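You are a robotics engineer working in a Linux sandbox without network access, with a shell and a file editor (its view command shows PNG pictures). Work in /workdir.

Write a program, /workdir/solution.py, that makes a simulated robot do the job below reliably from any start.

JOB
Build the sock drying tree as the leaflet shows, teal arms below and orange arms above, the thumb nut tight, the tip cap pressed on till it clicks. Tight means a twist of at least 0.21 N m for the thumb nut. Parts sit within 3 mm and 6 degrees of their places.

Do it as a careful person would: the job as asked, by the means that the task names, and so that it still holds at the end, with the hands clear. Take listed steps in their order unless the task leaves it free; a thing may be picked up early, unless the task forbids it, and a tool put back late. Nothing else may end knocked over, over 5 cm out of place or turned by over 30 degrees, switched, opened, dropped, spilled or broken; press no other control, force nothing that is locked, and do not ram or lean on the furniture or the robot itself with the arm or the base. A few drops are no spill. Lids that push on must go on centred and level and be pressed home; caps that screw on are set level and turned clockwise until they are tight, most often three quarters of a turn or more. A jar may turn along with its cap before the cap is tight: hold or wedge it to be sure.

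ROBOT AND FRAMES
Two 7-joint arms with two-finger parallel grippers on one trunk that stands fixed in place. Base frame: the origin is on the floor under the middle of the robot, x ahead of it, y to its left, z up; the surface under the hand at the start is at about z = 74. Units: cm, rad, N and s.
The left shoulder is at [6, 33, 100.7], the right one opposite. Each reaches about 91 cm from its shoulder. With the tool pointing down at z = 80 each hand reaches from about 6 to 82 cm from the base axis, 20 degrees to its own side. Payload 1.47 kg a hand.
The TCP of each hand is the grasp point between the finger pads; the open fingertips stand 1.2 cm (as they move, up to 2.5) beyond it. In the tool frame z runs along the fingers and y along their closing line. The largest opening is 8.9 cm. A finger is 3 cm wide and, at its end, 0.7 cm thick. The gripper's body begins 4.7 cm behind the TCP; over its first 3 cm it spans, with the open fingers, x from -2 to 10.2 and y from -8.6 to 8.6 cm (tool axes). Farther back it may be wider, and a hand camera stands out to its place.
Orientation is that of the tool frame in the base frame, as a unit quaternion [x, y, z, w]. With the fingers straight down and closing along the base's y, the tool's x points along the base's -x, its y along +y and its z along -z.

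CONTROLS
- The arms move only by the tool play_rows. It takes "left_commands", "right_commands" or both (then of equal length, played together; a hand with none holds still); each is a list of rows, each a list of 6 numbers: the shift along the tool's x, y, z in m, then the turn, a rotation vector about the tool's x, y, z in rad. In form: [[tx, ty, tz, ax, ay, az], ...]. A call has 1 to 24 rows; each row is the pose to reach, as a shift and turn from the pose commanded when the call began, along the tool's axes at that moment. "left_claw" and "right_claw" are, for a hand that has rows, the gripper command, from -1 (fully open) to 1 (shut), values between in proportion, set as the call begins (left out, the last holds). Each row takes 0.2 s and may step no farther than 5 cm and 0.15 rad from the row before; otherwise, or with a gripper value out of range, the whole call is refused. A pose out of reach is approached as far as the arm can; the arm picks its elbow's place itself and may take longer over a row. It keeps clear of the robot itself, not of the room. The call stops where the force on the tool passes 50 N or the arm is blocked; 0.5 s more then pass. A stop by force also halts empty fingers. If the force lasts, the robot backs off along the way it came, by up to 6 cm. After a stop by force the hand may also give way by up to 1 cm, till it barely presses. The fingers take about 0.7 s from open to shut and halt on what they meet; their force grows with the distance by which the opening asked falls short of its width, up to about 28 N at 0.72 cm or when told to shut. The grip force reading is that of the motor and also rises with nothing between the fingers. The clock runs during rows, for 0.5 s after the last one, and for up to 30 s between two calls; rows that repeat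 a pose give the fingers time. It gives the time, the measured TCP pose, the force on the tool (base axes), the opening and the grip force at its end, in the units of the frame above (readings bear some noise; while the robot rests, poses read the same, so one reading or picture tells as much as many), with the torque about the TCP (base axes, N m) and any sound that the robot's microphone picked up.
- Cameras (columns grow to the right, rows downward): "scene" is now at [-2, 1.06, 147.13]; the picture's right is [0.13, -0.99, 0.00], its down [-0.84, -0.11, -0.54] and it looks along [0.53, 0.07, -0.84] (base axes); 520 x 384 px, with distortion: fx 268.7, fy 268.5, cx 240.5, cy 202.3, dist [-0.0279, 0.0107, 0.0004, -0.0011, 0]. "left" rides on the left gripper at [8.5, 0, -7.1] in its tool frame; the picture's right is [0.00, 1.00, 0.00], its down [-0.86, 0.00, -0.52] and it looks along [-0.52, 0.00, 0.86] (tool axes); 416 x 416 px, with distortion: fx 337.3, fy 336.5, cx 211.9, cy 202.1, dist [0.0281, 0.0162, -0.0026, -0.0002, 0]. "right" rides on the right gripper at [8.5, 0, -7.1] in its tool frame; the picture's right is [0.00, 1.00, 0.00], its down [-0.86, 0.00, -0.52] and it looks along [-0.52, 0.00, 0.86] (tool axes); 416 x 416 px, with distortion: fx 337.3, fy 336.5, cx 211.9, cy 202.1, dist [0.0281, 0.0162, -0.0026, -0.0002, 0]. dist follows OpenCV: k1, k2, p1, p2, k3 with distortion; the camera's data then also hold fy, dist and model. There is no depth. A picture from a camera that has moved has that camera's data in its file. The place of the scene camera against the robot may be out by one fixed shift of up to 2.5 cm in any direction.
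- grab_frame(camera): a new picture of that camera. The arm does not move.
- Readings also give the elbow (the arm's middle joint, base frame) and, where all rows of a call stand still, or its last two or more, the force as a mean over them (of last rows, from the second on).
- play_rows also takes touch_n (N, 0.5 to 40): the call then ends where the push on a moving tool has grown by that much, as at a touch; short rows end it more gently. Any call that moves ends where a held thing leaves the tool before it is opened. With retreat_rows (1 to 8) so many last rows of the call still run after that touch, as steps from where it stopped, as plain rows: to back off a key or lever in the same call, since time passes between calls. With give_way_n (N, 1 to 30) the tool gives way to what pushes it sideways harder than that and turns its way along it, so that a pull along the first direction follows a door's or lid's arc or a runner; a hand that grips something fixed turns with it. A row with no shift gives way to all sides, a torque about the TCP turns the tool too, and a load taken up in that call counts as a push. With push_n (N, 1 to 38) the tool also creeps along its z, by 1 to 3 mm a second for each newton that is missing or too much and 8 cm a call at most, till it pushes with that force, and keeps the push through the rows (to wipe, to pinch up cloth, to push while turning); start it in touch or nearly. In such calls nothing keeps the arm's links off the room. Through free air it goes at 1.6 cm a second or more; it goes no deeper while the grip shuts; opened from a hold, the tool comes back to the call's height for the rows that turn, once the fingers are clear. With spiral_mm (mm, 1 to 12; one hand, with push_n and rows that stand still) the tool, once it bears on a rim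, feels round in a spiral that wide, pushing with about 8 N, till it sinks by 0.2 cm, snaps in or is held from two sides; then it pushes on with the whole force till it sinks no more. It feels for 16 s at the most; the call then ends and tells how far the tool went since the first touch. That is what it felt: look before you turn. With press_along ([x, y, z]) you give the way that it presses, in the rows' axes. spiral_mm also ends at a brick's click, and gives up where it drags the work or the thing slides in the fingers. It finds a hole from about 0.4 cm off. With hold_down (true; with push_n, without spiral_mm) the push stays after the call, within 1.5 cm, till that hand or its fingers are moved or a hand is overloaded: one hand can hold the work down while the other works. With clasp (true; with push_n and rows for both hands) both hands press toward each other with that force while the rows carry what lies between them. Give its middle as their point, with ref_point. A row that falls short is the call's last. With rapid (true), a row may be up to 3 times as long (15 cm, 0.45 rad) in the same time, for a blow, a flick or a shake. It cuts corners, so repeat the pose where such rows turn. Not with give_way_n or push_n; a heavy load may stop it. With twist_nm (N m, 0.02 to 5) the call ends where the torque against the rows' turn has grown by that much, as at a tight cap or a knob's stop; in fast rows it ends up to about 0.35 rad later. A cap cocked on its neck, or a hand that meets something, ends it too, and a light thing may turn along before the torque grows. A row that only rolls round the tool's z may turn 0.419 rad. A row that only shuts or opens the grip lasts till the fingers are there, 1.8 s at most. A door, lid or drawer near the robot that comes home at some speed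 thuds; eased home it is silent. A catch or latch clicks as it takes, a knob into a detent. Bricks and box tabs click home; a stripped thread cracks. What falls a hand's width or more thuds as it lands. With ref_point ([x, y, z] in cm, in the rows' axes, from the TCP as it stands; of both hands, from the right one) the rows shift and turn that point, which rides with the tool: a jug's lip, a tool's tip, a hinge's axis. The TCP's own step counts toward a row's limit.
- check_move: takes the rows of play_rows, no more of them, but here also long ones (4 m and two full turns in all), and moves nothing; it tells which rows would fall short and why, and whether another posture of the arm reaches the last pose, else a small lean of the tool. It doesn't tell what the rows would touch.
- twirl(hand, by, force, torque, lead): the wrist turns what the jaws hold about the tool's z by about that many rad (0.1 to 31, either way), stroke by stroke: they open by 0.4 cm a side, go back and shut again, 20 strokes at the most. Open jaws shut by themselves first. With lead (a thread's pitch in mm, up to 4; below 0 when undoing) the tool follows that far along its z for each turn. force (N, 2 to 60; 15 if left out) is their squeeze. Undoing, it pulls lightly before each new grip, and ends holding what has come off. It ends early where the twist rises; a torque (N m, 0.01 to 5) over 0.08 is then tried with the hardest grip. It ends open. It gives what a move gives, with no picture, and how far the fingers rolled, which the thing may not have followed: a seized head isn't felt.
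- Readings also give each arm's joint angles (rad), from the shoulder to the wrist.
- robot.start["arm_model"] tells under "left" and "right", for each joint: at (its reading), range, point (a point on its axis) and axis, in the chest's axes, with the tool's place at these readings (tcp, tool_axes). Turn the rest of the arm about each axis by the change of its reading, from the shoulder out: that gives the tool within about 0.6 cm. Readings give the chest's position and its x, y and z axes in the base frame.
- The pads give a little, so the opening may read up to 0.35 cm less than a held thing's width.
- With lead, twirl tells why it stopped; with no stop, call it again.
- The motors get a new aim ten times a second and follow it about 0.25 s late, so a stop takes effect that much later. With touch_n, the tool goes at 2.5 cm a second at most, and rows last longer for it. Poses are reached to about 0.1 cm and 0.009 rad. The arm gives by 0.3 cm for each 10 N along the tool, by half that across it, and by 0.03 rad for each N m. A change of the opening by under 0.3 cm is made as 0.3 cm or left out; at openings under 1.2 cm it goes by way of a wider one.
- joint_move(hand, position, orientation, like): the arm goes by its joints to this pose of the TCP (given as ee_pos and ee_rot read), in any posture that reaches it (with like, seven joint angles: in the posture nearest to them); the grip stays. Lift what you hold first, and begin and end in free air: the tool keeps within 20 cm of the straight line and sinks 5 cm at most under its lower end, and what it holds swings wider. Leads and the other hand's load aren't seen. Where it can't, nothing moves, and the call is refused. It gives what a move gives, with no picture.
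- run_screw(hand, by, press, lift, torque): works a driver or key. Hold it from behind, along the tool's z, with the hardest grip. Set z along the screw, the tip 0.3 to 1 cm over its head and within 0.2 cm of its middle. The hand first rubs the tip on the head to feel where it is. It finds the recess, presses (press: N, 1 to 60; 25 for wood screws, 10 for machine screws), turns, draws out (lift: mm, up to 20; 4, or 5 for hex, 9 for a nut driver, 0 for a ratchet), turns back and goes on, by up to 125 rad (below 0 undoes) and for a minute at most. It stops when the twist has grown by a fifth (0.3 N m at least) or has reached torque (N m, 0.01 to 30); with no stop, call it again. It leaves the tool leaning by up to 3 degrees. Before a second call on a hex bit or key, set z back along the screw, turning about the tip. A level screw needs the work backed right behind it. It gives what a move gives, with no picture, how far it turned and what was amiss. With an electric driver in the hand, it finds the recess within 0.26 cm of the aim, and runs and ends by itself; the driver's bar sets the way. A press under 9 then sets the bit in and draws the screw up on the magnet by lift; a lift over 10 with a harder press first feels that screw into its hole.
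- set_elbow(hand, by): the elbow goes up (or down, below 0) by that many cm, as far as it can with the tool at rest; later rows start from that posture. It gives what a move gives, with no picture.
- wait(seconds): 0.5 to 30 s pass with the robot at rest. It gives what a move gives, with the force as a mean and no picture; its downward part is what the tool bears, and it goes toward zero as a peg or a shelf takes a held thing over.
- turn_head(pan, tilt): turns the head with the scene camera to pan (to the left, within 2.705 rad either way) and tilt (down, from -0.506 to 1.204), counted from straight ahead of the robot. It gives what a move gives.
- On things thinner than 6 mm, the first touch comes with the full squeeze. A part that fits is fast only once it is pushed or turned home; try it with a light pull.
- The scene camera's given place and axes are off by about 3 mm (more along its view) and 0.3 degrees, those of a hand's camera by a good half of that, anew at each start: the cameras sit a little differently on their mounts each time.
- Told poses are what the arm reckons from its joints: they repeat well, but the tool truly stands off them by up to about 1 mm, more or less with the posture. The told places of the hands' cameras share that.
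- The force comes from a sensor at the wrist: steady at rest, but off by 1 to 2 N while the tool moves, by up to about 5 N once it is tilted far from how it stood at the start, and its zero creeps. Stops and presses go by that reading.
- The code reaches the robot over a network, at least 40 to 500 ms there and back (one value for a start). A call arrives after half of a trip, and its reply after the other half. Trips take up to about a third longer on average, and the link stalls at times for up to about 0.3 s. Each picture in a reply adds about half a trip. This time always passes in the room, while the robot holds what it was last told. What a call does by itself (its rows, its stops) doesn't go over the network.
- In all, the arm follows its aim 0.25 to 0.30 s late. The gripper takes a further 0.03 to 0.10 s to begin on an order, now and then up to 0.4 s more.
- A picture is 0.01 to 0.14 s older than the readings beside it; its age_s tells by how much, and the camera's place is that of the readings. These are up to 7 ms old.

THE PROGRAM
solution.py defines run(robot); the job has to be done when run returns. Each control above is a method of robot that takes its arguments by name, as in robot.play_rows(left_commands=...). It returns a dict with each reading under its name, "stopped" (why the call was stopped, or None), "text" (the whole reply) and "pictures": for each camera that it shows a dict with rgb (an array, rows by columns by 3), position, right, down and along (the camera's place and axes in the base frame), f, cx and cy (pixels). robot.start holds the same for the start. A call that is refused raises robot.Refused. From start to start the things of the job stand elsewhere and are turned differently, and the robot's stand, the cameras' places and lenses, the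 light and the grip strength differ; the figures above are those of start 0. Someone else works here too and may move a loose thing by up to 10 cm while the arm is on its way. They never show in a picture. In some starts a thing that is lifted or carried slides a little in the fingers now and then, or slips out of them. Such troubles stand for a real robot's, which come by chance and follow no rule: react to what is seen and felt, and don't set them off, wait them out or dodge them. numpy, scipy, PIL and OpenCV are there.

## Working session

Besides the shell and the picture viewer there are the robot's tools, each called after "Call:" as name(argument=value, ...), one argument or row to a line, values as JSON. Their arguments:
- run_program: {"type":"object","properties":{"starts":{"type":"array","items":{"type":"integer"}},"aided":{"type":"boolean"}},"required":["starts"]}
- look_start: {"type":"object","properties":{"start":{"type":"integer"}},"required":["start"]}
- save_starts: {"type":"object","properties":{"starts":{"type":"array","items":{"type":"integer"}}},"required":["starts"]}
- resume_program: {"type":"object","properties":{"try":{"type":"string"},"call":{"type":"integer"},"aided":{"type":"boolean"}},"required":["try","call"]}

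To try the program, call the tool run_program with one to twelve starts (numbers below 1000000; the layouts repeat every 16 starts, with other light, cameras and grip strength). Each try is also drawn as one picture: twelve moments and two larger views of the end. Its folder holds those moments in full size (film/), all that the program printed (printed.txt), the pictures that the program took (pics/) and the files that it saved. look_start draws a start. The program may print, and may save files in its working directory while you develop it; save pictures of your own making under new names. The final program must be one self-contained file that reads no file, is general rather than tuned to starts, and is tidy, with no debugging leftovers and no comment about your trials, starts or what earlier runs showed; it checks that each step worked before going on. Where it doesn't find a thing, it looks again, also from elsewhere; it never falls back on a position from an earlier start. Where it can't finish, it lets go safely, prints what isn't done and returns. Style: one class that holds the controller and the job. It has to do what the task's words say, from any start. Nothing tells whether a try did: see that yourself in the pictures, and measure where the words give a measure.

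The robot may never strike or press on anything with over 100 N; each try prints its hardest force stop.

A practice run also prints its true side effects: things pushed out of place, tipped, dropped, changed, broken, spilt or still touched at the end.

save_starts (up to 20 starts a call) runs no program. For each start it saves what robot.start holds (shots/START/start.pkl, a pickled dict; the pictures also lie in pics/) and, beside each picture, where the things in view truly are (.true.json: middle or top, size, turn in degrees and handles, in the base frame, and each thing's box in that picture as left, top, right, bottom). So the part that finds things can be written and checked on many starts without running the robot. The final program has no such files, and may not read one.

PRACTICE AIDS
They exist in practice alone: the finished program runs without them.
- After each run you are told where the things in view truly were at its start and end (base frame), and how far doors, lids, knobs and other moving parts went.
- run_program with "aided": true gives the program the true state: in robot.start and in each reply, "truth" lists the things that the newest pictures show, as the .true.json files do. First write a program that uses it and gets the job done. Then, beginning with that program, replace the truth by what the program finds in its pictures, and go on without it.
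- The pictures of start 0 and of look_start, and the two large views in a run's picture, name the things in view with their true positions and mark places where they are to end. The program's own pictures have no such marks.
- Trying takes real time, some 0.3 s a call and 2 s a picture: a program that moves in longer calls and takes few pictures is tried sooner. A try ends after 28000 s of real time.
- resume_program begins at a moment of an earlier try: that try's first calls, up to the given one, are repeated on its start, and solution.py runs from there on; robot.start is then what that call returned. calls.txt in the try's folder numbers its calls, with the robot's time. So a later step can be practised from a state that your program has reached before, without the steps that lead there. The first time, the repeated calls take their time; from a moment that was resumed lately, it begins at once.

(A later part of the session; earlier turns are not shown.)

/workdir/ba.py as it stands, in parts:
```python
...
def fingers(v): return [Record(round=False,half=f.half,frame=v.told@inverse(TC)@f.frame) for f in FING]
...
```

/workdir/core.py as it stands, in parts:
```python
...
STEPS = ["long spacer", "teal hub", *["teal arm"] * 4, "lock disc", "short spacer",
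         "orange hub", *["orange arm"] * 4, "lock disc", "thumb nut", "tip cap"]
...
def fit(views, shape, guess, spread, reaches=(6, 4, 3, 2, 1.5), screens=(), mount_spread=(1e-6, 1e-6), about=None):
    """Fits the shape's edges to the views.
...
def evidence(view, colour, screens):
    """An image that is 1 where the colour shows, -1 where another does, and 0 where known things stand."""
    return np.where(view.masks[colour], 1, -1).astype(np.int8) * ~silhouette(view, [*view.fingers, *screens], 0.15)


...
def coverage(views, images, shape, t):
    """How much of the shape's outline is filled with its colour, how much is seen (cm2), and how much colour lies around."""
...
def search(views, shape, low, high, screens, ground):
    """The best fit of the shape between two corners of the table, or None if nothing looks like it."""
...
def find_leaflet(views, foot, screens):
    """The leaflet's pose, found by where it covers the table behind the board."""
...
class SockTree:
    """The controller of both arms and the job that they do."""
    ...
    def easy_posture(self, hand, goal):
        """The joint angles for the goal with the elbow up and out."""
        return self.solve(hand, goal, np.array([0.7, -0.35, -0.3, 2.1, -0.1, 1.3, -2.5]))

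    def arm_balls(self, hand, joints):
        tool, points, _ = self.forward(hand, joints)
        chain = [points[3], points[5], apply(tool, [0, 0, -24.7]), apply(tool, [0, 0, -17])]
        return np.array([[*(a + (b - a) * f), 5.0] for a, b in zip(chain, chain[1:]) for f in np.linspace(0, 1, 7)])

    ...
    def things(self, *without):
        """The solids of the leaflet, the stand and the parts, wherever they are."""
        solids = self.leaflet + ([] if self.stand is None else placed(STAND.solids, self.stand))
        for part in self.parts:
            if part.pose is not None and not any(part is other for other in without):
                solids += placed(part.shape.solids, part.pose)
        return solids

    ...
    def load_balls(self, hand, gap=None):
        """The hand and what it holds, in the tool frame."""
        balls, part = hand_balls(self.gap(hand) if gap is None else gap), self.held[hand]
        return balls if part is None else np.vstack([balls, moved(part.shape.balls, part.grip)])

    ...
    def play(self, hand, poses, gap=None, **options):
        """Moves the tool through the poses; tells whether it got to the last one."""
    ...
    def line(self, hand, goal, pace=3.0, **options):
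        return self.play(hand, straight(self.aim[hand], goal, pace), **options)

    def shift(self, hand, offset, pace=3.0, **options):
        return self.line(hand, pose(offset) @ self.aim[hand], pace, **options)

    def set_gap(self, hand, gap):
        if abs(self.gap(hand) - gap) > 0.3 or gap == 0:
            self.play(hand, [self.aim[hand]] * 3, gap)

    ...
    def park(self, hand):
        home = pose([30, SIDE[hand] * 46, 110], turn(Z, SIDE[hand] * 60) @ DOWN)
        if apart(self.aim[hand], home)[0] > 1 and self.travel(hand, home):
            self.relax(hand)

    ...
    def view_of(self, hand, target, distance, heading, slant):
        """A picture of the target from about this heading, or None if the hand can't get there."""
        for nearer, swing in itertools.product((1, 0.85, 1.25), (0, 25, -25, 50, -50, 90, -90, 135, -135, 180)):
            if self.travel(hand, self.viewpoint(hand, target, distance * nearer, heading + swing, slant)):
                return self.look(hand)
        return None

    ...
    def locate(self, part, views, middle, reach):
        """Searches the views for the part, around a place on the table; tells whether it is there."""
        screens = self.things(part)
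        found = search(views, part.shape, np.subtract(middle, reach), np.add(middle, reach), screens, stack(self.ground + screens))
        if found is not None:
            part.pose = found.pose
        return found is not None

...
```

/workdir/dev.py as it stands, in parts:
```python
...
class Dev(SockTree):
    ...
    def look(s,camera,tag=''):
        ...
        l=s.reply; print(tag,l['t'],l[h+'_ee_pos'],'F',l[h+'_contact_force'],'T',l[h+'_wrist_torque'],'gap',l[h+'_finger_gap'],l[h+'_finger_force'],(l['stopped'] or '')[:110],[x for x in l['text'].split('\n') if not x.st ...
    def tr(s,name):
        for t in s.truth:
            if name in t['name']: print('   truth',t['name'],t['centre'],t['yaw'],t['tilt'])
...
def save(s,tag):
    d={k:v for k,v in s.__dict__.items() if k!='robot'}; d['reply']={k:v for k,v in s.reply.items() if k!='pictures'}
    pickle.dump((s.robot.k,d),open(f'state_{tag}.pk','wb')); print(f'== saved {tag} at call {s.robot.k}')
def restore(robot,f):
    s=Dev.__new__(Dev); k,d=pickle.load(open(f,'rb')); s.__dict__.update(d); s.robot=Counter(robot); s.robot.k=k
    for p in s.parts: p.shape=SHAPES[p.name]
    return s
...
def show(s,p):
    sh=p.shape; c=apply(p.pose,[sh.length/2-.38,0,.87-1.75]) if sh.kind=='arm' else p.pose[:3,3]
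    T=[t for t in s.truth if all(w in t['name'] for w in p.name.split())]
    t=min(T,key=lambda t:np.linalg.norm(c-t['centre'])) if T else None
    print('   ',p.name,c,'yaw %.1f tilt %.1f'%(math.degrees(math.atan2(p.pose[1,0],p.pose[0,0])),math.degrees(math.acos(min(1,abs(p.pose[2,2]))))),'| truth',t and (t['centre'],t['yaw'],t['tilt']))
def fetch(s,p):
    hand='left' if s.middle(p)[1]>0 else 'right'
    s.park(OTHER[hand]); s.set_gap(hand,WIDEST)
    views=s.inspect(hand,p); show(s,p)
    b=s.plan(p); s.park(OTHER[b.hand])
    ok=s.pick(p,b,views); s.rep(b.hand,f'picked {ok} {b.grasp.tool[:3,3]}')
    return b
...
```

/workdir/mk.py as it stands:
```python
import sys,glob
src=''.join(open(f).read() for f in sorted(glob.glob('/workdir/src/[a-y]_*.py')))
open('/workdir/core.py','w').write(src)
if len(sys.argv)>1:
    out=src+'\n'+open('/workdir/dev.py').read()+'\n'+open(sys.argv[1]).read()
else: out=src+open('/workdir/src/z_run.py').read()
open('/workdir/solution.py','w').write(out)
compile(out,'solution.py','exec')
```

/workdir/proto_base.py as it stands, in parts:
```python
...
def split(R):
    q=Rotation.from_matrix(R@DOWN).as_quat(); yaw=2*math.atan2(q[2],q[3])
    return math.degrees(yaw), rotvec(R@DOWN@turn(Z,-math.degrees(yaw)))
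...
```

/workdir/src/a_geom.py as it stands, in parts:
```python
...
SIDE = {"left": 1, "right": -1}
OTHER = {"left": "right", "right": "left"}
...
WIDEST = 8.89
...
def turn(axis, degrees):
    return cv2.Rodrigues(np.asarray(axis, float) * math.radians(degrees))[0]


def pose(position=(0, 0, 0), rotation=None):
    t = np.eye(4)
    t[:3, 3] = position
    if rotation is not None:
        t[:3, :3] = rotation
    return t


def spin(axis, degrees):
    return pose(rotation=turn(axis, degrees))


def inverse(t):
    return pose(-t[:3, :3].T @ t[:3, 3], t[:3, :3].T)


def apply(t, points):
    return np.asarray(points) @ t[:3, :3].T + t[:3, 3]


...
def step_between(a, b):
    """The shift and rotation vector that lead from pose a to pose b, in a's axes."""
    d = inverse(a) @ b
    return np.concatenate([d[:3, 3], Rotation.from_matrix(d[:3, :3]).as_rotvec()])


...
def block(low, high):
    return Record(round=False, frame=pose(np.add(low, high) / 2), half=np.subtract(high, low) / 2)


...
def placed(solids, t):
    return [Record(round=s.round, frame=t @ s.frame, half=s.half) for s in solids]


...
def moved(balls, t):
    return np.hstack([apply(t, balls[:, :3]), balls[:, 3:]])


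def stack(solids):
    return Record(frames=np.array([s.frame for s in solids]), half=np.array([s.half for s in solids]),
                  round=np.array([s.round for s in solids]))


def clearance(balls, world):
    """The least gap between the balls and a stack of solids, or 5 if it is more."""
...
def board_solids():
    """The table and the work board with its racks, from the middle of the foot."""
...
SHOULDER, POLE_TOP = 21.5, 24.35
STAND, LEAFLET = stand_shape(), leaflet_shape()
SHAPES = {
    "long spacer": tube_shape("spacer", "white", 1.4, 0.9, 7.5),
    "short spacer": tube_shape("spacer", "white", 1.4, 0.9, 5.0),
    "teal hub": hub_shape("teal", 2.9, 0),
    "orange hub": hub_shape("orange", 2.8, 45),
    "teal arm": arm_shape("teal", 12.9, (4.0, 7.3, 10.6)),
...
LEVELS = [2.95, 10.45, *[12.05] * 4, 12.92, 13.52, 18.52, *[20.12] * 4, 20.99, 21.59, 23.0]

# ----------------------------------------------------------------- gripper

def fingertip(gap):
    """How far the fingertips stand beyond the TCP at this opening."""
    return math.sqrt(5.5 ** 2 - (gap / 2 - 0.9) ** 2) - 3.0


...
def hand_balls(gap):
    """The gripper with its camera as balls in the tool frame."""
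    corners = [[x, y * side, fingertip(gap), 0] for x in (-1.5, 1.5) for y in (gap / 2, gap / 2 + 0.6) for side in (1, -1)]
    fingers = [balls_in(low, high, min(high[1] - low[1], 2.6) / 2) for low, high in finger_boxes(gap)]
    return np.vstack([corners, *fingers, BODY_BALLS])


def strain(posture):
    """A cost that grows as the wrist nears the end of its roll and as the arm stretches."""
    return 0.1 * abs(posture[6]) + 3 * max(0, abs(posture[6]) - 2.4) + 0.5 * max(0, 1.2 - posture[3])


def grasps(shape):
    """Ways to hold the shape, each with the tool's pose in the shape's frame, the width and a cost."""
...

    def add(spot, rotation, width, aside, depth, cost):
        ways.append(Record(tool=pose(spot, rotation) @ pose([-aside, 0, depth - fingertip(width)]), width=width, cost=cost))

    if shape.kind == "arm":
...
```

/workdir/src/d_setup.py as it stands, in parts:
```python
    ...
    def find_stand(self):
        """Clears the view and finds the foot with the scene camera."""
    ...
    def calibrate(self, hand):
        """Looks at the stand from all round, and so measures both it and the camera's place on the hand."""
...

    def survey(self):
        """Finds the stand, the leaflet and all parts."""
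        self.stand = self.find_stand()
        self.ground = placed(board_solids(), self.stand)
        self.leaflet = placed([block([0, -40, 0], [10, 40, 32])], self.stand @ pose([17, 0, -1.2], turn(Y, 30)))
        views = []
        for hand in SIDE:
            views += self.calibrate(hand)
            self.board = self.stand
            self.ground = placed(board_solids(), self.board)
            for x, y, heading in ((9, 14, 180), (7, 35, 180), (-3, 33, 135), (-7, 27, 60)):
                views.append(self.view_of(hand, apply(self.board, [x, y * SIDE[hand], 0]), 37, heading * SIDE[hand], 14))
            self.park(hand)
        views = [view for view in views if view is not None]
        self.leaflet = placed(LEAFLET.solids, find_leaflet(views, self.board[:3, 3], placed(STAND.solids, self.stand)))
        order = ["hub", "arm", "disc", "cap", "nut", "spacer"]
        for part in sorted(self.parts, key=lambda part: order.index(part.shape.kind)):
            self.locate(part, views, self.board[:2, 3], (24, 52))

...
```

```bash
cd /workdir && cp -r src src_bak1 && cat > src/e_job.py <<'EOF'

    # ---------------------------------------------------------------- grasping

    def fitted(self):
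        return [part for part in self.parts if part.fitted]

    def middle(self, part):
        return apply(part.pose, part.shape.solids[0].frame[:3, 3])

    def seats(self, part):
        """The poses in which the part may end in the tree."""
        level = self.stand @ pose(Z * LEVELS[len(self.fitted())])
        if part.shape.kind == "arm":
            sockets = [level @ socket @ pose(-Z * 0.8) for socket in SHAPES[part.shape.colour + " hub"].sockets]
            return [t for t in sockets if all(np.linalg.norm(t[:3, 3] - other.pose[:3, 3]) > 1 for other in self.fitted())]
        step = 90 if part.shape.kind == "hub" else 15
        return [level @ pose(Z * part.shape.height / 2, turn(Z, a)) for a in range(0, 360, step)]

    def rests(self, part):
        """Poses in which the part can stand free on the board, away from the tree."""
        obstacles, options = stack(self.ground[2:] + self.things(part)), []
        standing = pose(-Z * (part.shape.balls[:, 2] - part.shape.balls[:, 3]).min())
        centred = pose(-part.shape.solids[0].frame[:3, 3] * [1, 1, 0]) @ standing
        for x, y, a in itertools.product(range(-12, 11, 2), range(-35, 36, 2), range(0, 360, 45)):
            t = self.board @ pose([x, y, 0], turn(Z, a)) @ centred
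            balls = moved(part.shape.balls, t)
            if np.linalg.norm(balls[:, :2] - self.stand[:2, 3], axis=1).min() > 16 and clearance(balls, stack(self.ground[1:2])) < 0.1:
                options.append((0.03 * np.linalg.norm(t[:3, 3] - part.pose[:3, 3]) - min(3.5, clearance(balls, obstacles)), t))
        return [t for _, t in sorted(options, key=lambda option: option[0])[:24]]

    def on_pole(self, seat):
        return np.linalg.norm(seat[:2, 3] - self.stand[:2, 3]) < 1

    def entry(self, part, seat):
        """The part's pose just over its way in."""
        if self.on_pole(seat):
            return pose([*seat[:2, 3], self.stand[2, 3] + POLE_TOP + part.shape.height / 2 + 0.8], seat[:3, :3])
        return pose(Z * 2.0) @ seat

    def lowest(self, tool, balls, world, travel):
        """How far the tool can go straight down, up to travel, before the hand comes too close to something."""
        for depth in np.arange(0.3, travel + 0.3, 0.3):
            if clearance(moved(balls, pose(-Z * min(depth, travel)) @ tool), world) < 0.3:
                return depth - 0.3
        return travel

    def way_in(self, hand, part, grasp, seats, world):
        """The cost of the seat that is easiest to fill with this grasp and that seat, or None."""
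        balls, options = hand_balls(grasp.width + 1.0), []
        for seat in seats:
            entry = self.entry(part, seat)
            tool = entry @ grasp.tool
            posture = self.easy_posture(hand, tool)
            if posture is None or self.easy_posture(hand, pose(Z * 2) @ tool) is None or clearance(moved(balls, tool), world) < 0.6:
                continue
            travel = entry[2, 3] - seat[2, 3]
            needed = min(travel, POLE_TOP - SHOULDER + 1.8)
            if self.lowest(tool, balls, world, needed) >= needed and clearance(self.arm_balls(hand, posture), world) > 1:
                options.append((strain(posture), seat))
        return min(options, key=lambda option: option[0], default=None)

    def plan(self, part, seats, rough=False):
        """The best hand, grasp and seat for the part as it lies, or None. Rough grasps only serve to move it aside."""
        hands = sorted(SIDE, key=lambda hand: -SIDE[hand] * part.pose[1, 3])
        flips = [np.eye(4)] if part.shape.kind in ("arm", "cap") else [np.eye(4), spin(X, 180)]
        worlds = {hand: stack(self.ground + self.things(part)) for hand in hands}
        obstacles = stack(self.things(part))
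        options = []
        for flip, grasp in itertools.product(flips, grasps(part.shape)):
            tool = part.pose @ flip @ grasp.tool
            if tool[2, 2] < -0.45 and (rough or not grasp.rough):
                options += [(grasp.cost + 3 * (1 + tool[2, 2]) + 1.5 * k, hand, flip, grasp, tool) for k, hand in enumerate(hands)]
        best = None
        for cost, hand, flip, grasp, tool in sorted(options, key=lambda option: option[0]):
            if best is not None and cost > best.cost:
                break
            if clearance(moved(hand_balls(grasp.width), tool), worlds[hand]) < 0.1:
                continue
            for spare in (1.8, 1.0):
                balls = hand_balls(grasp.width + spare)
                if min(clearance(moved(balls, tool @ pose(-Z * back)), worlds[hand]) for back in (0, 1, 2, 3.5, 5)) > 0.1:
                    break
            else:
                continue
            room = clearance(moved(balls, tool), obstacles)
            cost += 2 * max(0, 1 - room) + 1.8 - spare
            posture = self.easy_posture(hand, tool)
            if best is not None and cost > best.cost or posture is None or self.easy_posture(hand, tool @ pose(-Z * 5)) is None:
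                continue
            if clearance(self.arm_balls(hand, posture), worlds[hand]) < 1:
                continue
            way = self.way_in(hand, part, grasp, seats, worlds[hand])
            if way is not None and (best is None or cost + way[0] + strain(posture) < best.cost + 0.3):
                best = Record(cost=cost + way[0] + strain(posture) - 0.3, hand=hand, flip=flip, grasp=grasp,
                              gap=grasp.width + spare, seat=way[1])
        return best

    def inspect(self, hand, part):
        """Looks at the part from close by and from two sides; gives the views if it is still about there."""
        middle = self.middle(part)
        heading = SIDE[hand] * 110
        if part.shape.kind == "arm":
            across = math.degrees(math.atan2(part.pose[1, 0], part.pose[0, 0])) + 90
            heading = min(across, across + 180, key=lambda a: abs((a - SIDE[hand] * 60 + 180) % 360 - 180))
        views = [self.view_of(hand, middle, 22, heading + swing, slant) for swing, slant in ((0, 35), (SIDE[hand] * 110, 22))]
        views = [view for view in views if view is not None]
        return views if views and self.locate(part, views, middle[:2], 9) else None

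    def back_off(self, hand):
        """Draws the open hand straight back until it is well clear."""
        world, balls = self.world(hand), self.load_balls(hand)
        ways = [self.aim[hand] @ pose(-Z * back) for back in range(4, 16, 2)]
        self.line(hand, next((t for t in ways if clearance(moved(balls, t), world) > 1.5), ways[0]), 2.0)

    def pick(self, part, plan, views):
        """Takes the part; tells whether the hand now holds it."""
        hand, grasp = plan.hand, plan.grasp
        part.pose = part.pose @ plan.flip
        self.set_gap(hand, plan.gap)
        if not self.travel(hand, part.pose @ grasp.tool @ pose(-Z * 5)):
            return False
        screens = self.things(part)
        view = self.look(hand)
        check = fit([view], part.shape, part.pose, [0.1, 0.1, 0.1, 1, 1, 1], (5, 3, 2), screens)
        if check.count > 20 and check.match < 0.4:
            return False
        part.pose = fit([view, *(v for v in views if v.hand == hand)], part.shape, check.pose, [0.2, 0.2, 0.2, 2, 2, 2], (4, 3, 2, 1.5), screens).pose
        tool = part.pose @ grasp.tool
        if not self.line(hand, tool, 0.5, touch_n=5):
            self.line(hand, tool @ pose(-Z * 5))
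            return False
        self.set_gap(hand, 0)
        if abs(self.gap(hand) - grasp.width) > 0.3:
            self.set_gap(hand, plan.gap)
            self.line(hand, tool @ pose(-Z * 5))
            return False
        self.held[hand], part.grip, part.grasp, part.pose = part, inverse(grasp.tool), grasp, None
        self.shift(hand, Z * 4.5, 1.0)
        return True

    def holds(self, hand):
        """Tells whether the hand still holds its part, and takes note if it has slipped out."""
        part = self.held[hand]
        if part is not None and self.gap(hand) < 0.4:
            self.held[hand] = None
        return self.held[hand] is not None

    def let_go(self, hand, seat):
        part = self.held[hand]
        self.set_gap(hand, self.gap(hand) + 1.2)
        self.held[hand], part.pose = None, seat
        self.back_off(hand)

    def check_grip(self, hand, view):
        """Measures how the part sits in the fingers."""
        part = self.held[hand]
        roll = 2 if part.shape.kind == "hub" else 0.2
        pinch = view.tool @ pose(Z * (fingertip(part.grasp.width) - 0.5))
        result = fit([view], part.shape, view.tool @ part.grip, [0.15, 0.05, 0.08, 0.3, 2, roll], (10, 6, 4, 3, 2, 1.5), about=pinch)
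        part.grip = inverse(view.tool) @ result.pose
        return result

    # ---------------------------------------------------------------- building

    def line_up(self, hand, part, seat):
        """Holds the part over its way in, by what the hand's camera shows; gives the seat as that camera sees it, or None."""
        if not self.travel(hand, pose(Z * 2) @ self.entry(part, seat) @ inverse(part.grip)):
            return None
        view = self.look(hand)
        grip = self.check_grip(hand, view)
        screens = [solid for other in self.fitted() for solid in placed(other.shape.solids, other.pose)]
        stand = fit([view], STAND, self.stand, [0.15, 0.15, 0.03, 0.01, 0.01, 0.01], screens=screens + placed(part.shape.solids, grip.pose))
        self.note("line_up", grip=(grip.match, grip.count), change=step_between(part.grasp.tool, inverse(part.grip)), stand=(stand.match, stand.count), shift=stand.pose[:3, 3] - self.stand[:3, 3])
        seat = stand.pose @ inverse(self.stand) @ seat
        return seat if self.line(hand, self.entry(part, seat) @ inverse(part.grip)) else None

    def sink(self, hand, depth, enough, pace):
        """Lowers the hand by depth, and feels for the hole if it stops before it has gone far enough; tells whether it has."""
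        start = self.aim[hand]
        for _ in range(2):
            self.line(hand, pose(-Z * depth) @ start, pace, touch_n=3)
            self.note("sink", depth=depth, enough=enough, got=start[2, 3] - self.tool(hand)[2, 3])
            if start[2, 3] - self.tool(hand)[2, 3] > enough or not self.holds(hand):
                break
            self.play(hand, [self.aim[hand]] * 2, push_n=2.5, spiral_mm=4, press_along=(-self.aim[hand][2, :3]).tolist())
            self.note("spiral", got=self.tool(hand)[:3, 3] - start[:3, 3], why=self.reply["stopped"])
            if start[2, 3] - self.tool(hand)[2, 3] > enough:
                self.line(hand, pose(Z * (self.aim[hand][2, 3] - start[2, 3] + 0.1)) @ start)
                break
        return start[2, 3] - self.tool(hand)[2, 3] > enough - 0.1 and self.holds(hand)

    def slide_in(self, hand, part, seat):
        """Lowers a part on the pole, or an arm's peg into its socket, as far as the hand can go."""
        travel = self.entry(part, seat)[2, 3] - seat[2, 3]
        if part.shape.kind == "arm":
            return self.sink(hand, travel, travel - 0.5, 0.15)
        depth = self.lowest(self.aim[hand], self.load_balls(hand)[:-len(part.shape.balls)], self.world(hand), travel)
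        return self.sink(hand, depth, min(depth - 0.3, POLE_TOP - SHOULDER + 2.0), 0.25)

    def confirm(self, hand, part):
        """Looks whether the part sits where it should."""
        self.set_gap(hand, WIDEST)
        views = [self.look(hand)]
        spread = [0.05, 0.08, 0.15, 2, 4, 4] if part.shape.kind == "arm" else [0.05, 0.05, 0.3, 2, 2, 3]
        screens = self.things(part)
        for _ in range(2):
            result = fit(views, part.shape, part.pose, spread, (10, 6, 4, 3, 2, 1.5), screens)
            filled, seen, _ = coverage(views, [evidence(view, part.shape.colour, []) for view in views], part.shape, result.pose)
            self.note("confirm", step=step_between(part.pose, result.pose), match=result.match, count=result.count, filled=filled, seen=seen, error=result.error)
            if result.match > 0.6 and result.count > 25:
                part.pose = result.pose
                return True
            view = self.view_of(hand, self.middle(part), 22, SIDE[hand] * 90, 40)
            views += [view] if view is not None else []
        return False

    def note(self, tag, **values):
        pass
EOF
python3 - <<'EOF'
s=open('/workdir/src/a_geom.py').read()
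s=s.replace('''    def add(spot, rotation, width, aside, depth, cost):
        ways.append(Record(tool=pose(spot, rotation) @ pose([-aside, 0, depth - fingertip(width)]), width=width, cost=cost))
''','''    def add(spot, rotation, width, aside, depth, cost, rough=False):
        ways.append(Record(tool=pose(spot, rotation) @ pose([-aside, 0, depth - fingertip(width)]), width=width, cost=cost, rough=rough))
''')
open('/workdir/src/a_geom.py','w').write(s)
s=open('/workdir/dev.py').read()
s=s.replace("    def tr(s,name):","""    def note(s,tag,**k):
        def f(n,v):
            if n in('step','change','error'): v=np.array(v)*[1,1,1,57.3,57.3,57.3]
            if isinstance(v,str): return v[20:90]
            if isinstance(v,(tuple,list,np.ndarray)): return '['+' '.join(f'{float(x):.2f}'.rstrip('0').rstrip('.') for x in v)+']'
            return f'{v:.2f}' if isinstance(v,float) else str(v)
        print('  ',tag,' '.join(f'{n}={f(n,v)}' for n,v in k.items()))
    def tr(s,name):""")
s=s[:s.index('def fetch')]
s+='''def step(s,p):
    hand='left' if s.middle(p)[1]>0 else 'right'
    s.park(OTHER[hand]); s.set_gap(hand,WIDEST)
    views=s.inspect(hand,p)
    b=s.plan(p,s.seats(p)); h=b.hand; s.park(OTHER[h])
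    print(p.name,h,b.grasp.tool[:3,3],'tilt',round(math.degrees(math.acos(-b.grasp.tool[2,2]))),s.pick(p,b,views))
    seat=s.line_up(h,p,b.seat); s.h=h; s.seat=seat
    if p.shape.kind in('nut','cap'): save(s,p.shape.kind); return
    ok=s.slide_in(h,p,seat); s.let_go(h,b.seat); ok2=s.confirm(h,p); p.fitted=True; show(s,p)
def tree(s):
    for t in s.truth:
        if abs(t['centre'][0]-s.stand[0,3])<12 and abs(t['centre'][1]-s.stand[1,3])<12 and t['centre'][2]>80: print('  ',t['name'],np.array(t['centre'])-s.stand[:3,3]*[1,1,0],t['yaw'],t['tilt'])
'''
open('/workdir/dev.py','w').write(s)
EOF
cat > e3.py <<'EOF'
def run(robot):
    s=restore(robot,'/workdir/runs/013_start20/state_hub.pk'); hub=s.parts[1]
    hub.pose=s.stand@pose(Z*11.25,hub.pose[:3,:3])
    for p in s.parts[2:14]: step(s,p)
    save(s,'top'); tree(s)
EOF
python3 mk.py e3.py
```

```text
(no output)
```

Call:
resume_program(
  try="013_start20",
  call=96,
  aided=true,
)

```text
start 20: the program crashed; ended at 365 s after 78 calls; force stops 0; side effects: none; picture: runs/017_start20/film.png
truly, at the start (base frame, cm): long spacer middle [66.2, -7.1, 77.7], turned -31.0 degrees; teal hub middle [47.1, 37.5, 75.9], turned -82.0 degrees; teal clip arm middle [37.3, 23.3, 77.5], turned 90.0 degrees; teal clip arm middle [41.8, 23.3, 77.5], turned 90.0 degrees; teal clip arm middle [46.3, 23.3, 77.5], turned 90.0 degrees; teal clip arm middle [50.8, 23.3, 77.5], turned 90.0 degrees; lock disc middle [59.3, 22.7, 76.3], turned -90.0 degrees; short spacer middle [66.9, 0.4, 76.5], turned -127.0 degrees; orange hub middle [55.8, -36.2, 76.0], turned -149.0 degrees; orange clip arm middle [37.3, -25.3, 77.5], turned -90.0 degrees; orange clip arm middle [41.8, -25.3, 77.5], turned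 -90.0 degrees; orange clip arm middle [46.3, -25.3, 77.5], turned -90.0 degrees; orange clip arm middle [50.8, -25.3, 77.5], turned -90.0 degrees; lock disc middle [59.3, -26.3, 76.3], turned -90.0 degrees; thumb nut middle [35.2, -3.5, 75.9], turned -6.0 degrees; yellow tip cap middle [35.0, 5.0, 76.2], turned 171.0 degrees
truly, at the end (base frame, cm): long spacer middle [49.9, -1.8, 81.9], turned 118.0 degrees; teal hub middle [49.8, -1.8, 86.5], turned 179.0 degrees; teal clip arm middle [49.9, 6.2, 86.2], turned 89.0 degrees; teal clip arm middle [57.8, -1.9, 86.0], turned -1.0 degrees; teal clip arm middle [49.7, -9.8, 86.2], turned -91.0 degrees; teal clip arm middle [44.3, 16.0, 77.0], turned -10.0 degrees; lock disc middle [59.3, 22.7, 76.3], turned -90.0 degrees; short spacer middle [66.9, 0.4, 76.5], turned -127.0 degrees; orange hub middle [55.8, -36.2, 76.0], turned -149.0 degrees; orange clip arm middle [37.3, -25.3, 77.5], turned -90.0 degrees; orange clip arm middle [41.8, -25.3, 77.5], turned -90.0 degrees; orange clip arm middle [46.3, -25.3, 77.5], turned -90.0 degrees; orange clip arm middle [50.8, -25.3, 77.5], turned -90.0 degrees; lock disc middle [59.3, -26.3, 76.3], turned -90.0 degrees; thumb nut middle [35.2, -3.5, 75.9], turned -6.0 degrees; yellow tip cap middle [35.0, 5.0, 76.2], turned 171.0 degrees
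teal arm left [4.5  0.   1.92] tilt 0 True
   line_up grip=[0.84 64] change=[-0.07 -0.01 -0.03 -0.03 1.24 -0.05] stand=[0.86 190] shift=[0.05 -0 -0.03]
   sink depth=2.00 enough=1.50 got=2.01
   confirm step=[0.01 0.02 -0.04 -0.22 7.25 -0.05] match=0.97 count=92 filled=1.00 seen=17.97 error=[0.02 0.03 0.04 1.84 0.76 0.05]
    teal arm [57.72 -1.77 85.56] yaw -0.1 tilt 7.3 | truth ([57.8, -1.8, 85.8], 0.0, 6)
teal arm left [4.5  0.   1.92] tilt 0 True
   line_up grip=[0.92 65] change=[0.08 -0.01 -0.06 -0.01 0.76 -0.04] stand=[0.85 192] shift=[0.01 -0.06 -0.04]
   sink depth=2.00 enough=1.50 got=0.75
   spiral got=[-0 0.16 -2.2] why=ft hand): it sank and bears again, or is held from two sides; the comm
   confirm step=[-0.01 0.04 -0.07 -0.52 6.69 -0.19] match=0.90 count=92 filled=1.00 seen=18.04 error=[0.02 0.03 0.04 1.86 0.74 0.06]
    teal arm [49.81 -9.7  85.59] yaw -90.2 tilt 6.7 | truth ([49.8, -9.8, 85.9], -90.0, 7)
teal arm left [4.5  0.   1.92] tilt 0 True
   line_up grip=[0.89 65] change=[0.06 -0.01 0.04 0.02 0.11 -0.04] stand=[0.96 188] shift=[0.03 0.02 0.02]
   sink depth=2.00 enough=1.50 got=1.04
   spiral got=[0.06 -0.05 -2.29] why=None
   confirm step=[-0.07 -0.09 0.08 0.5 3.48 -0.72] match=0.98 count=100 filled=1.01 seen=18.95 error=[0.02 0.03 0.03 0.98 0.96 0.06]
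    teal arm [49.97  6.15 86.07] yaw 89.3 tilt 3.5 | truth ([49.9, 6.2, 86.2], 89.0, 3)
teal arm left [4.5  0.   1.92] tilt 0 True
Traceback (most recent call last):
  File "solution.py", line 1226, in run
    for p in s.parts[2:14]: step(s,p)
                            ~~~~^^^^^
  File "solution.py", line 1218, in step
    ok=s.slide_in(h,p,seat); s.let_go(h,b.seat); ok2=s.confirm(h,p); p.fitted=True; show(s,p)
  File "solution.py", line 1135, in slide_in
    travel = self.entry(part, seat)[2, 3] - seat[2, 3]
             ~~~~~~~~~~^^^^^^^^^^^^
  File "solution.py", line 977, in entry
    if self.on_pole(seat):
       ~~~~~~~~~~~~^^^^^^
  File "solution.py", line 973, in on_pole
    return np.linalg.norm(seat[:2, 3] - self.stand[:2, 3]) < 1
                          ~~~~^^^^^^^
TypeError: 'NoneType' object is not subscriptable
```

```bash
cd /workdir && tail -8 runs/017_start20/calls.txt; ls runs/017_start20/film | head -20
```

```text
167 347.8 s play_rows
168 352.9 s play_rows
169 354.1 s play_rows
170 354.2 s grab_frame
171 357.1 s play_rows
172 358.8 s play_rows
173 360.5 s play_rows
174 365.4 s play_rows
00_177s.png
01_188s.png
02_199s.png
03_223s.png
04_239s.png
05_252s.png
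06_268s.png
07_284s.png
08_299s.png
09_345s.png
10_365s.png
11_365s.png
```

View /workdir/runs/017_start20/film.png

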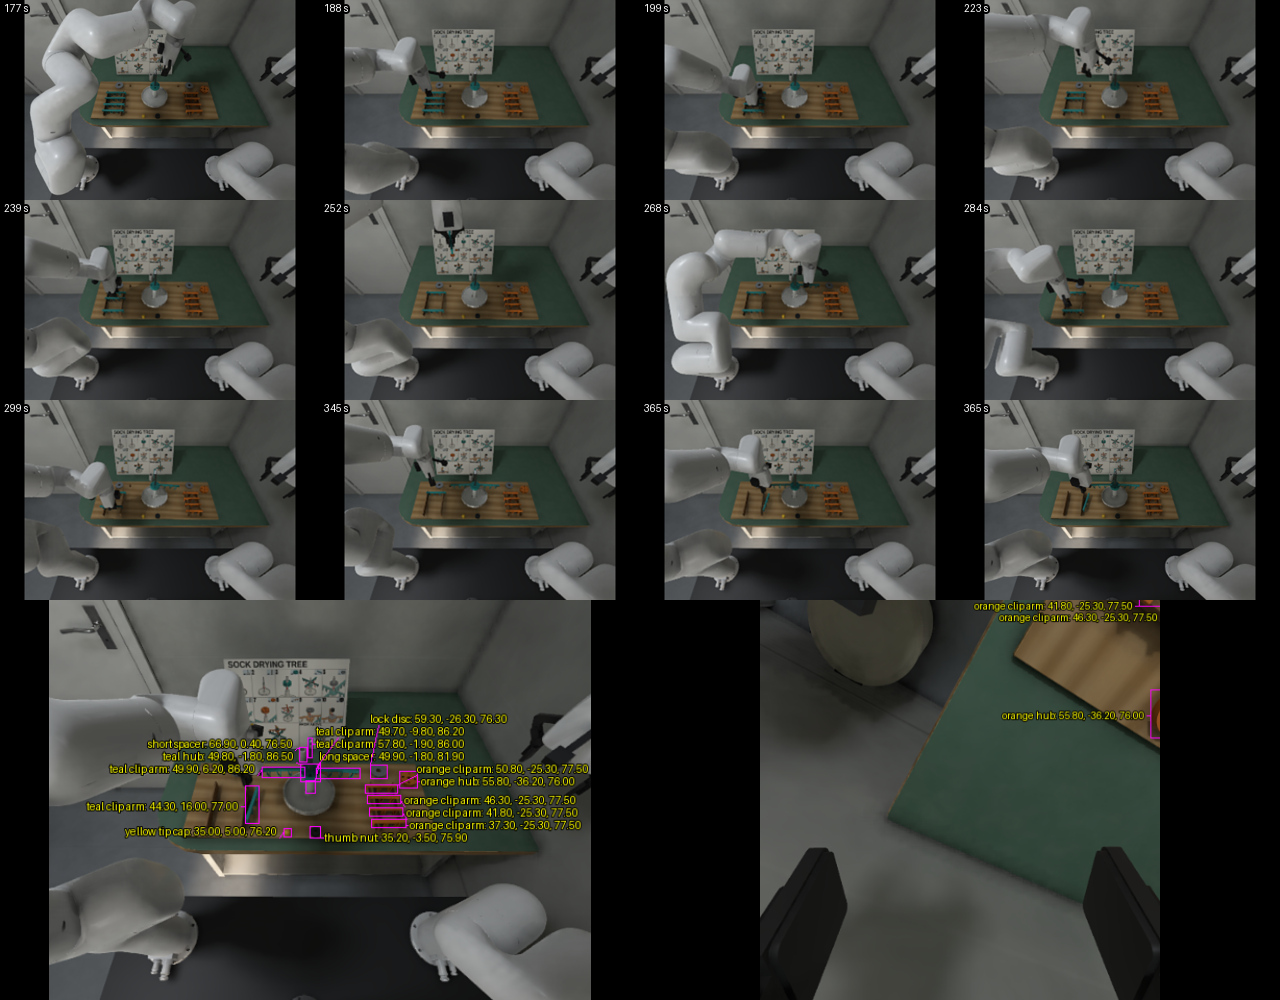

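```bash
cd /workdir && python3 - <<'EOF'
s=open('/workdir/src/d_setup.py').read()
a=s.index('    def survey(self):')
s=s[:a]+'''    def scan(self, hand, spots):
        """Pictures from well above of these spots on the hand's side of the board."""
        self.park(OTHER[hand])
        self.set_gap(hand, WIDEST)
        views = [self.view_of(hand, apply(self.board, [x, y * SIDE[hand], 0]), 37, heading * SIDE[hand], slant)
                 for x, y, heading, slant in spots]
        return [view for view in views if view is not None]

    def survey(self):
        """Finds the stand, the leaflet and all parts."""
        self.stand = self.find_stand()
        self.ground = placed(board_solids(), self.stand)
        self.leaflet = placed([block([0, -40, 0], [10, 40, 32])], self.stand @ pose([17, 0, -1.2], turn(Y, 30)))
        views = []
        for hand in SIDE:
            self.park(OTHER[hand])
            views += self.calibrate(hand)
            self.board = self.stand
            self.ground = placed(board_solids(), self.board)
            views += self.scan(hand, OUTER_SPOTS)
        self.leaflet = placed(LEAFLET.solids, find_leaflet(views, self.board[:3, 3], placed(STAND.solids, self.stand)))
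        self.locate_lost(views)

    def look_again(self):
        """Looks over the whole table, each time from other places, for the parts that are lost."""
        views = []
        for hand in SIDE:
            views += self.scan(hand, np.array(INNER_SPOTS + OUTER_SPOTS) + self.random.uniform(-1, 1, 4) * [2, 2, 20, 6])
        self.review(views)
        self.locate_lost(views)

    def loose(self):
        return [part for part in self.parts if not part.fitted and not any(part is other for other in self.held.values())]

    def review(self, views):
        """Gives up the place of each loose part that the views should show there but don't."""
        for part in self.loose():
            if part.pose is not None:
                images = [evidence(view, part.shape.colour, self.things(part) + self.ground[2:]) for view in views]
                filled, seen, _ = coverage(views, images, part.shape, part.pose)
                if seen > 2 and filled < 0.4:
                    self.note("review", name=part.name, filled=filled, seen=seen)
                    part.pose = None

    def locate_lost(self, views):
        order = ["hub", "arm", "disc", "cap", "nut", "spacer"]
        for part in sorted(self.loose(), key=lambda part: order.index(part.shape.kind)):
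            if part.pose is None:
                self.locate(part, views, self.board[:2, 3], (24, 52))

    def locate(self, part, views, middle, reach):
        """Searches the views for the part, around a place on the table; tells whether it is there."""
        screens = self.things(part)
        found = search(views, part.shape, np.subtract(middle, reach), np.add(middle, reach), screens, stack(self.ground + screens))
        part.pose = None if found is None else found.pose
        return found is not None
'''
open('/workdir/src/d_setup.py','w').write(s)
s=open('/workdir/src/a_geom.py').read()
s=s.replace('''

# ----------------------------------------------------------------- gripper''','''
# Spots to look at, from the middle of the foot: x, y, and the heading and slant of the view.
INNER_SPOTS = [(4, 3, 130, 35), (-8, 5, 40, 30)]
OUTER_SPOTS = [(9, 14, 180, 14), (7, 35, 180, 14), (-3, 33, 135, 14), (-7, 27, 60, 14)]


# ----------------------------------------------------------------- gripper''')
open('/workdir/src/a_geom.py','w').write(s)
s=open('/workdir/dev.py').read()
s=s.replace("    def tr(s,name):","""    def play(s,hand,poses,gap=None,**o):
        ok=SockTree.play(s,hand,poses,gap,**o)
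        if not ok and 'touch_n' not in o and 'push_n' not in o: print('   PLAY failed',hand,s.robot.k,(s.reply['stopped'] or 'short')[:150],s.tool(hand)[:3,3],poses[-1][:3,3],'gap',s.gap(hand))
        for x in s.reply['text'].split('\\n'):
            if x.startswith('heard'): print('  ',x,s.robot.k)
        return ok
    def tr(s,name):""")
s=s.replace("""    if p.shape.kind in('nut','cap')""","""    if seat is None:
        print('lost',s.holds(h)); s.look_again(); return step(s,p)
    if p.shape.kind in('nut','cap')""")
open('/workdir/dev.py','w').write(s)
EOF
python3 mk.py e3.py
```

```text
(no output)
```

Call:
resume_program(
  try="013_start20",
  call=96,
  aided=true,
)

```text
start 20: the program crashed; ended at 499 s after 142 calls; force stops 0; side effects: none; picture: runs/018_start20/film.png
truly, at the start (base frame, cm): long spacer middle [66.2, -7.1, 77.7], turned -31.0 degrees; teal hub middle [47.1, 37.5, 75.9], turned -82.0 degrees; teal clip arm middle [37.3, 23.3, 77.5], turned 90.0 degrees; teal clip arm middle [41.8, 23.3, 77.5], turned 90.0 degrees; teal clip arm middle [46.3, 23.3, 77.5], turned 90.0 degrees; teal clip arm middle [50.8, 23.3, 77.5], turned 90.0 degrees; lock disc middle [59.3, 22.7, 76.3], turned -90.0 degrees; short spacer middle [66.9, 0.4, 76.5], turned -127.0 degrees; orange hub middle [55.8, -36.2, 76.0], turned -149.0 degrees; orange clip arm middle [37.3, -25.3, 77.5], turned -90.0 degrees; orange clip arm middle [41.8, -25.3, 77.5], turned -90.0 degrees; orange clip arm middle [46.3, -25.3, 77.5], turned -90.0 degrees; orange clip arm middle [50.8, -25.3, 77.5], turned -90.0 degrees; lock disc middle [59.3, -26.3, 76.3], turned -90.0 degrees; thumb nut middle [35.2, -3.5, 75.9], turned -6.0 degrees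; yellow tip cap middle [35.0, 5.0, 76.2], turned 171.0 degrees
truly, at the end (base frame, cm): long spacer middle [49.8, -1.7, 81.9], turned 119.0 degrees; teal hub middle [49.8, -1.7, 86.5], turned 180.0 degrees; teal clip arm middle [49.8, 6.3, 86.1], turned 90.0 degrees; teal clip arm middle [57.8, -1.8, 86.1], turned 0.0 degrees; teal clip arm middle [49.7, -9.8, 86.1], turned -90.0 degrees; teal clip arm middle [41.7, -1.7, 86.1], turned 180.0 degrees; lock disc middle [59.3, 22.7, 76.3], turned -90.0 degrees; short spacer middle [49.8, -1.8, 91.4], turned -85.0 degrees; orange hub middle [46.1, -36.2, 76.0], turned -151.0 degrees; orange clip arm middle [37.3, -25.3, 77.5], turned -90.0 degrees; orange clip arm middle [41.8, -25.3, 77.5], turned -90.0 degrees; orange clip arm middle [46.3, -25.3, 77.5], turned -90.0 degrees; orange clip arm middle [50.8, -25.3, 77.5], turned -90.0 degrees; lock disc middle [49.8, -1.8, 88.6], turned 75.0 degrees; thumb nut middle [35.2, -3.5, 75.9], turned -6.0 degrees; yellow tip cap middle [35.0, 5.0, 76.2], turned 171.0 degrees
.5  0.   1.92] tilt 0 True
   line_up grip=[0.98 62] change=[0.13 -0 0.08 -0 -0.13 -0.1] stand=[0.94 180] shift=[0.01 0.02 0.02]
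   sink depth=2.00 enough=1.50 got=1.84
   confirm step=[-0.03 0 0.22 -0.12 3.35 0.01] match=0.98 count=100 filled=1.01 seen=18.75 error=[0.02 0.03 0.03 1.68 0.53 0.05]
    teal arm [49.81  6.19 86.23] yaw 90.0 tilt 3.4 | truth ([49.8, 6.3, 86.4], 90.0, 3)
teal arm left [4.5  0.   1.92] tilt 0 True
   line_up grip=[0.8 64] change=[0.1 0.01 -0.1 0 0.8 -0.19] stand=[0.94 186] shift=[-0.13 -0.01 -0.05]
   sink depth=2.00 enough=1.50 got=1.91
   confirm step=[-0 -0.04 -0.05 0.34 3.79 -0.32] match=0.93 count=92 filled=1.01 seen=18.22 error=[0.02 0.03 0.03 1.83 0.6 0.06]
    teal arm [41.81 -1.72 85.91] yaw 179.7 tilt 3.8 | truth ([41.7, -1.7, 86.2], 180.0, 3)
lock disc right [0.   0.   1.54] tilt 0 True
   line_up grip=[0.42 78] change=[0.01 0.01 -0.1 0 -1.19 -0] stand=[0.87 316] shift=[-0.08 0 0]
   sink depth=6.90 enough=4.85 got=6.96
   confirm step=[0.05 0.07 -0 -0.24 0.16 -0] match=0.96 count=79 filled=0.97 seen=23.48 error=[0.03 0.03 0.05 0.61 0.6 3]
    lock disc [49.74 -1.83 88.41] yaw 165.0 tilt 0.3 | truth ([49.8, -1.8, 88.6], 75.0, 0)
short spacer left [0.   0.33 2.73] tilt 15 True
   line_up grip=[0.91 69] change=[-0.11 -0 -0.13 -0.18 0.19 -0.02] stand=[0.85 284] shift=[-0.01 -0.04 0.03]
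   sink depth=10.50 enough=4.85 got=10.48
   confirm step=[0.01 -0 0.03 0.11 0.04 -0] match=0.96 count=72 filled=0.94 seen=9.30 error=[0.02 0.02 0.08 0.23 0.17 3]
    short spacer [49.82 -1.78 91.24] yaw 45.0 tilt 0.1 | truth ([49.8, -1.8, 91.4], -85.0, 0)
orange hub right [0.   0.   1.54] tilt 0 False
Traceback (most recent call last):
  File "solution.py", line 1268, in run
    for p in s.parts[2:14]: step(s,p)
                            ~~~~^^^^^
  File "solution.py", line 1256, in step
    seat=s.line_up(h,p,b.seat); s.h=h; s.seat=seat
  File "solution.py", line 1142, in line_up
    if not self.travel(hand, pose(Z * 2) @ self.entry(part, seat) @ inverse(part.grip)):
                                                                    ~~~~~~~^^^^^^^^^^^
  File "solution.py", line 47, in inverse
    return pose(-t[:3, :3].T @ t[:3, 3], t[:3, :3].T)
                 ~^^^^^^^^
TypeError: 'NoneType' object is not subscriptable
```

```bash
cd /workdir && python3 - <<'EOF'
s=open('/workdir/src/e_job.py').read()
a=s.index('    def note(self')
s=s[:a]+'''    def take(self, part, seats, rough=False):
        """Looks closely at the part and picks it up so that it can be put in one of the seats; gives the plan, or None."""
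        plan = self.plan(part, seats, rough)
        hand = plan.hand if plan else "left" if self.middle(part)[1] > 0 else "right"
        self.park(OTHER[hand])
        self.set_gap(hand, WIDEST)
        views = self.inspect(hand, part)
        if views is None:
            return None
        self.review(views)
        if any(other.pose is None for other in self.loose()):
            self.look_again()
        plan = part.pose is not None and self.plan(part, seats, rough)
        if not plan:
            return None
        self.park(OTHER[plan.hand])
        self.note("take", name=part.name, hand=plan.hand, grasp=plan.grasp.tool[:3, 3], tilt=math.degrees(math.acos(-plan.grasp.tool[2, 2])), cost=plan.cost)
        return plan if self.pick(part, plan, views) else None

    def add(self, name):
        """Puts a part of this name in its place in the tree."""
        for _ in range(8):
            choices = [part for part in self.loose() if part.name == name and part.pose is not None]
            if not choices:
                self.look_again()
                continue
            part = choices[0]
            plan = self.take(part, self.seats(part))
            if plan and self.install(plan.hand, part, plan.seat):
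                part.fitted = True
                return part
        raise RuntimeError(f"the {name} could not be fitted")

    def install(self, hand, part, seat):
        for _ in range(3):
            seen = self.line_up(hand, part, seat)
            if seen is not None and part.shape.kind in ("nut", "cap"):
                self.note("stop", hand=hand, seen=seen[:3, 3])
            if seen is not None and self.slide_in(hand, part, seen):
                self.let_go(hand, seat)
                return self.confirm(hand, part)
            if not self.holds(hand):
                return False
            if seen is not None:
                self.line(hand, self.entry(part, seen) @ inverse(part.grip), 0.5)
        raise RuntimeError("stuck")

    def note(self, tag, **values):
        pass
'''
open('/workdir/src/e_job.py','w').write(s)
s=open('/workdir/dev.py').read()
s=s[:s.index('def step(')]+s[s.index('def tree('):]
s=s.replace("if isinstance(v,str): return v[20:90]","if isinstance(v,str): return v[20:90] if len(v)>30 else v")
s=s.replace("        print('  ',tag,","        if tag=='stop': s.h=k['hand']; s.seen=k['seen']; save(s,'stop'); tree(s); raise SystemExit\n        print('  ',tag,")
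open('/workdir/dev.py','w').write(s)
EOF
cat > e3.py <<'EOF'
def run(robot):
    s=restore(robot,'/workdir/runs/013_start20/state_hub.pk'); hub=s.parts[1]
    hub.pose=s.stand@pose(Z*11.25,hub.pose[:3,:3])
    for k in range(2,15):
        p=s.add(STEPS[k]); show(s,p); save(s,str(k))
EOF
python3 mk.py e3.py
```

```text
(no output)
```

Call:
resume_program(
  try="013_start20",
  call=96,
  aided=true,
)

```text
start 20: the program crashed; ended at 1086 s after 336 calls; force stops 0; side effects: none; picture: runs/019_start20/film.png
truly, at the start (base frame, cm): long spacer middle [66.2, -7.1, 77.7], turned -31.0 degrees; teal hub middle [47.1, 37.5, 75.9], turned -82.0 degrees; teal clip arm middle [37.3, 23.3, 77.5], turned 90.0 degrees; teal clip arm middle [41.8, 23.3, 77.5], turned 90.0 degrees; teal clip arm middle [46.3, 23.3, 77.5], turned 90.0 degrees; teal clip arm middle [50.8, 23.3, 77.5], turned 90.0 degrees; lock disc middle [59.3, 22.7, 76.3], turned -90.0 degrees; short spacer middle [66.9, 0.4, 76.5], turned -127.0 degrees; orange hub middle [55.8, -36.2, 76.0], turned -149.0 degrees; orange clip arm middle [37.3, -25.3, 77.5], turned -90.0 degrees; orange clip arm middle [41.8, -25.3, 77.5], turned -90.0 degrees; orange clip arm middle [46.3, -25.3, 77.5], turned -90.0 degrees; orange clip arm middle [50.8, -25.3, 77.5], turned -90.0 degrees; lock disc middle [59.3, -26.3, 76.3], turned -90.0 degrees; thumb nut middle [35.2, -3.5, 75.9], turned -6.0 degrees; yellow tip cap middle [35.0, 5.0, 76.2], turned 171.0 degrees
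truly, at the end (base frame, cm): teal hub middle [49.7, -1.9, 86.5], turned -179.0 degrees; teal clip arm middle [49.6, 6.2, 86.1], turned 91.0 degrees; teal clip arm middle [57.8, -1.7, 86.1], turned 1.0 degrees; teal clip arm middle [49.9, -9.9, 86.1], turned -89.0 degrees; teal clip arm middle [41.7, -2.0, 86.1], turned -179.0 degrees; lock disc middle [49.8, -1.9, 96.7], turned 30.0 degrees; short spacer middle [49.8, -1.9, 91.3], turned -64.0 degrees; orange hub middle [49.8, -1.9, 94.6], turned 0.0 degrees; orange clip arm middle [45.2, -6.5, 94.4], turned -135.0 degrees; orange clip arm middle [45.1, 2.7, 94.4], turned 135.0 degrees; orange clip arm middle [54.4, -6.5, 94.4], turned -45.0 degrees; orange clip arm middle [54.4, 2.7, 94.4], turned 45.0 degrees; lock disc middle [49.7, -1.8, 88.5], turned 77.0 degrees; thumb nut middle [35.2, -3.5, 75.9], turned -6.0 degrees; yellow tip cap middle [35.0, 5.0, 76.2], turned 171.0 degrees; weighted tree foot middle [49.8, -1.9, 87.4], turned -89.0 degrees
-0.5 0.01] stand=[0.78 152] shift=[-0.07 -0.12 -0.01]
   sink depth=2.00 enough=1.50 got=1.99
   confirm step=[0.03 0.07 -0.02 -0.58 1.81 0.62] match=0.90 count=78 filled=0.90 seen=6.48 error=[0.04 0.03 0.08 1.81 0.36 0.08]
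    orange arm [45.24 -6.51 94.27] yaw -134.4 tilt 1.9 | truth ([45.2, -6.6, 94.4], -134.0, 3)
== saved 10 at call 314
   take name=orange arm hand=right grasp=[3.5 0 1.92] tilt=0.00 cost=0.85
   line_up grip=[0.87 62] change=[0.07 0 -0.13 -0.02 -2.39 0.03] stand=[0.84 128] shift=[-0.08 -0.05 -0.02]
   sink depth=2.00 enough=1.50 got=1.48
   spiral got=[0 0.04 -1.57] why=None
   confirm step=[0.01 0.02 -0.02 0.34 -0.78 -0.27] match=0.46 count=74 filled=0.34 seen=6.56 error=[0.05 0.03 0.12 1.86 0.88 0.12]
   confirm step=[-0.08 0.08 0.08 2.53 2.87 -1.37] match=0.93 count=192 filled=0.82 seen=20.74 error=[0.02 0.02 0.04 0.78 0.22 0.07]
    orange arm [45.24  2.75 94.29] yaw 133.7 tilt 3.8 | truth ([45.3, 2.9, 94.4], 134.0, 3)
== saved 11 at call 337
   take name=orange arm hand=right grasp=[3.5 0 1.92] tilt=0.00 cost=0.88
   line_up grip=[0.88 50] change=[0.11 0.01 -0.08 0 2.37 -0.05] stand=[0.88 212] shift=[-0.06 -0.09 -0.06]
   sink depth=2.00 enough=1.50 got=0.36
   spiral got=[-0.04 0.09 -1.77] why=ght hand): it sank and bears again, or is held from two sides; the com
   confirm step=[-0.02 -0.09 -0.02 1.59 3.85 0.19] match=0.92 count=84 filled=0.75 seen=12.03 error=[0.03 0.03 0.04 1.66 0.69 0.08]
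    orange arm [54.36 -6.4  94.11] yaw -44.8 tilt 4.2 | truth ([54.4, -6.5, 94.4], -45.0, 3)
== saved 12 at call 359
   take name=lock disc hand=left grasp=[0 0 1.54] tilt=0.00 cost=0.94
   line_up grip=[0.67 90] change=[-0.06 0.02 0.01 0.28 0.59 -0] stand=[0.9 106] shift=[-0.03 -0.12 -0]
   sink depth=4.16 enough=3.86 got=4.02
   confirm step=[-0.07 0.05 0.04 0.23 -0.07 0] match=0.91 count=93 filled=0.95 seen=22.08 error=[0.02 0.02 0.03 0.39 0.39 3]
    lock disc [49.8  -1.87 96.52] yaw 120.0 tilt 0.2 | truth ([49.8, -1.9, 96.7], 30.0, 0)
== saved 13 at call 382
Traceback (most recent call last):
  File "solution.py", line 1306, in run
    p=s.add(STEPS[k]); show(s,p); save(s,str(k))
  File "solution.py", line 1223, in add
    raise RuntimeError(f"the {name} could not be fitted")
RuntimeError: the thumb nut could not be fitted
```

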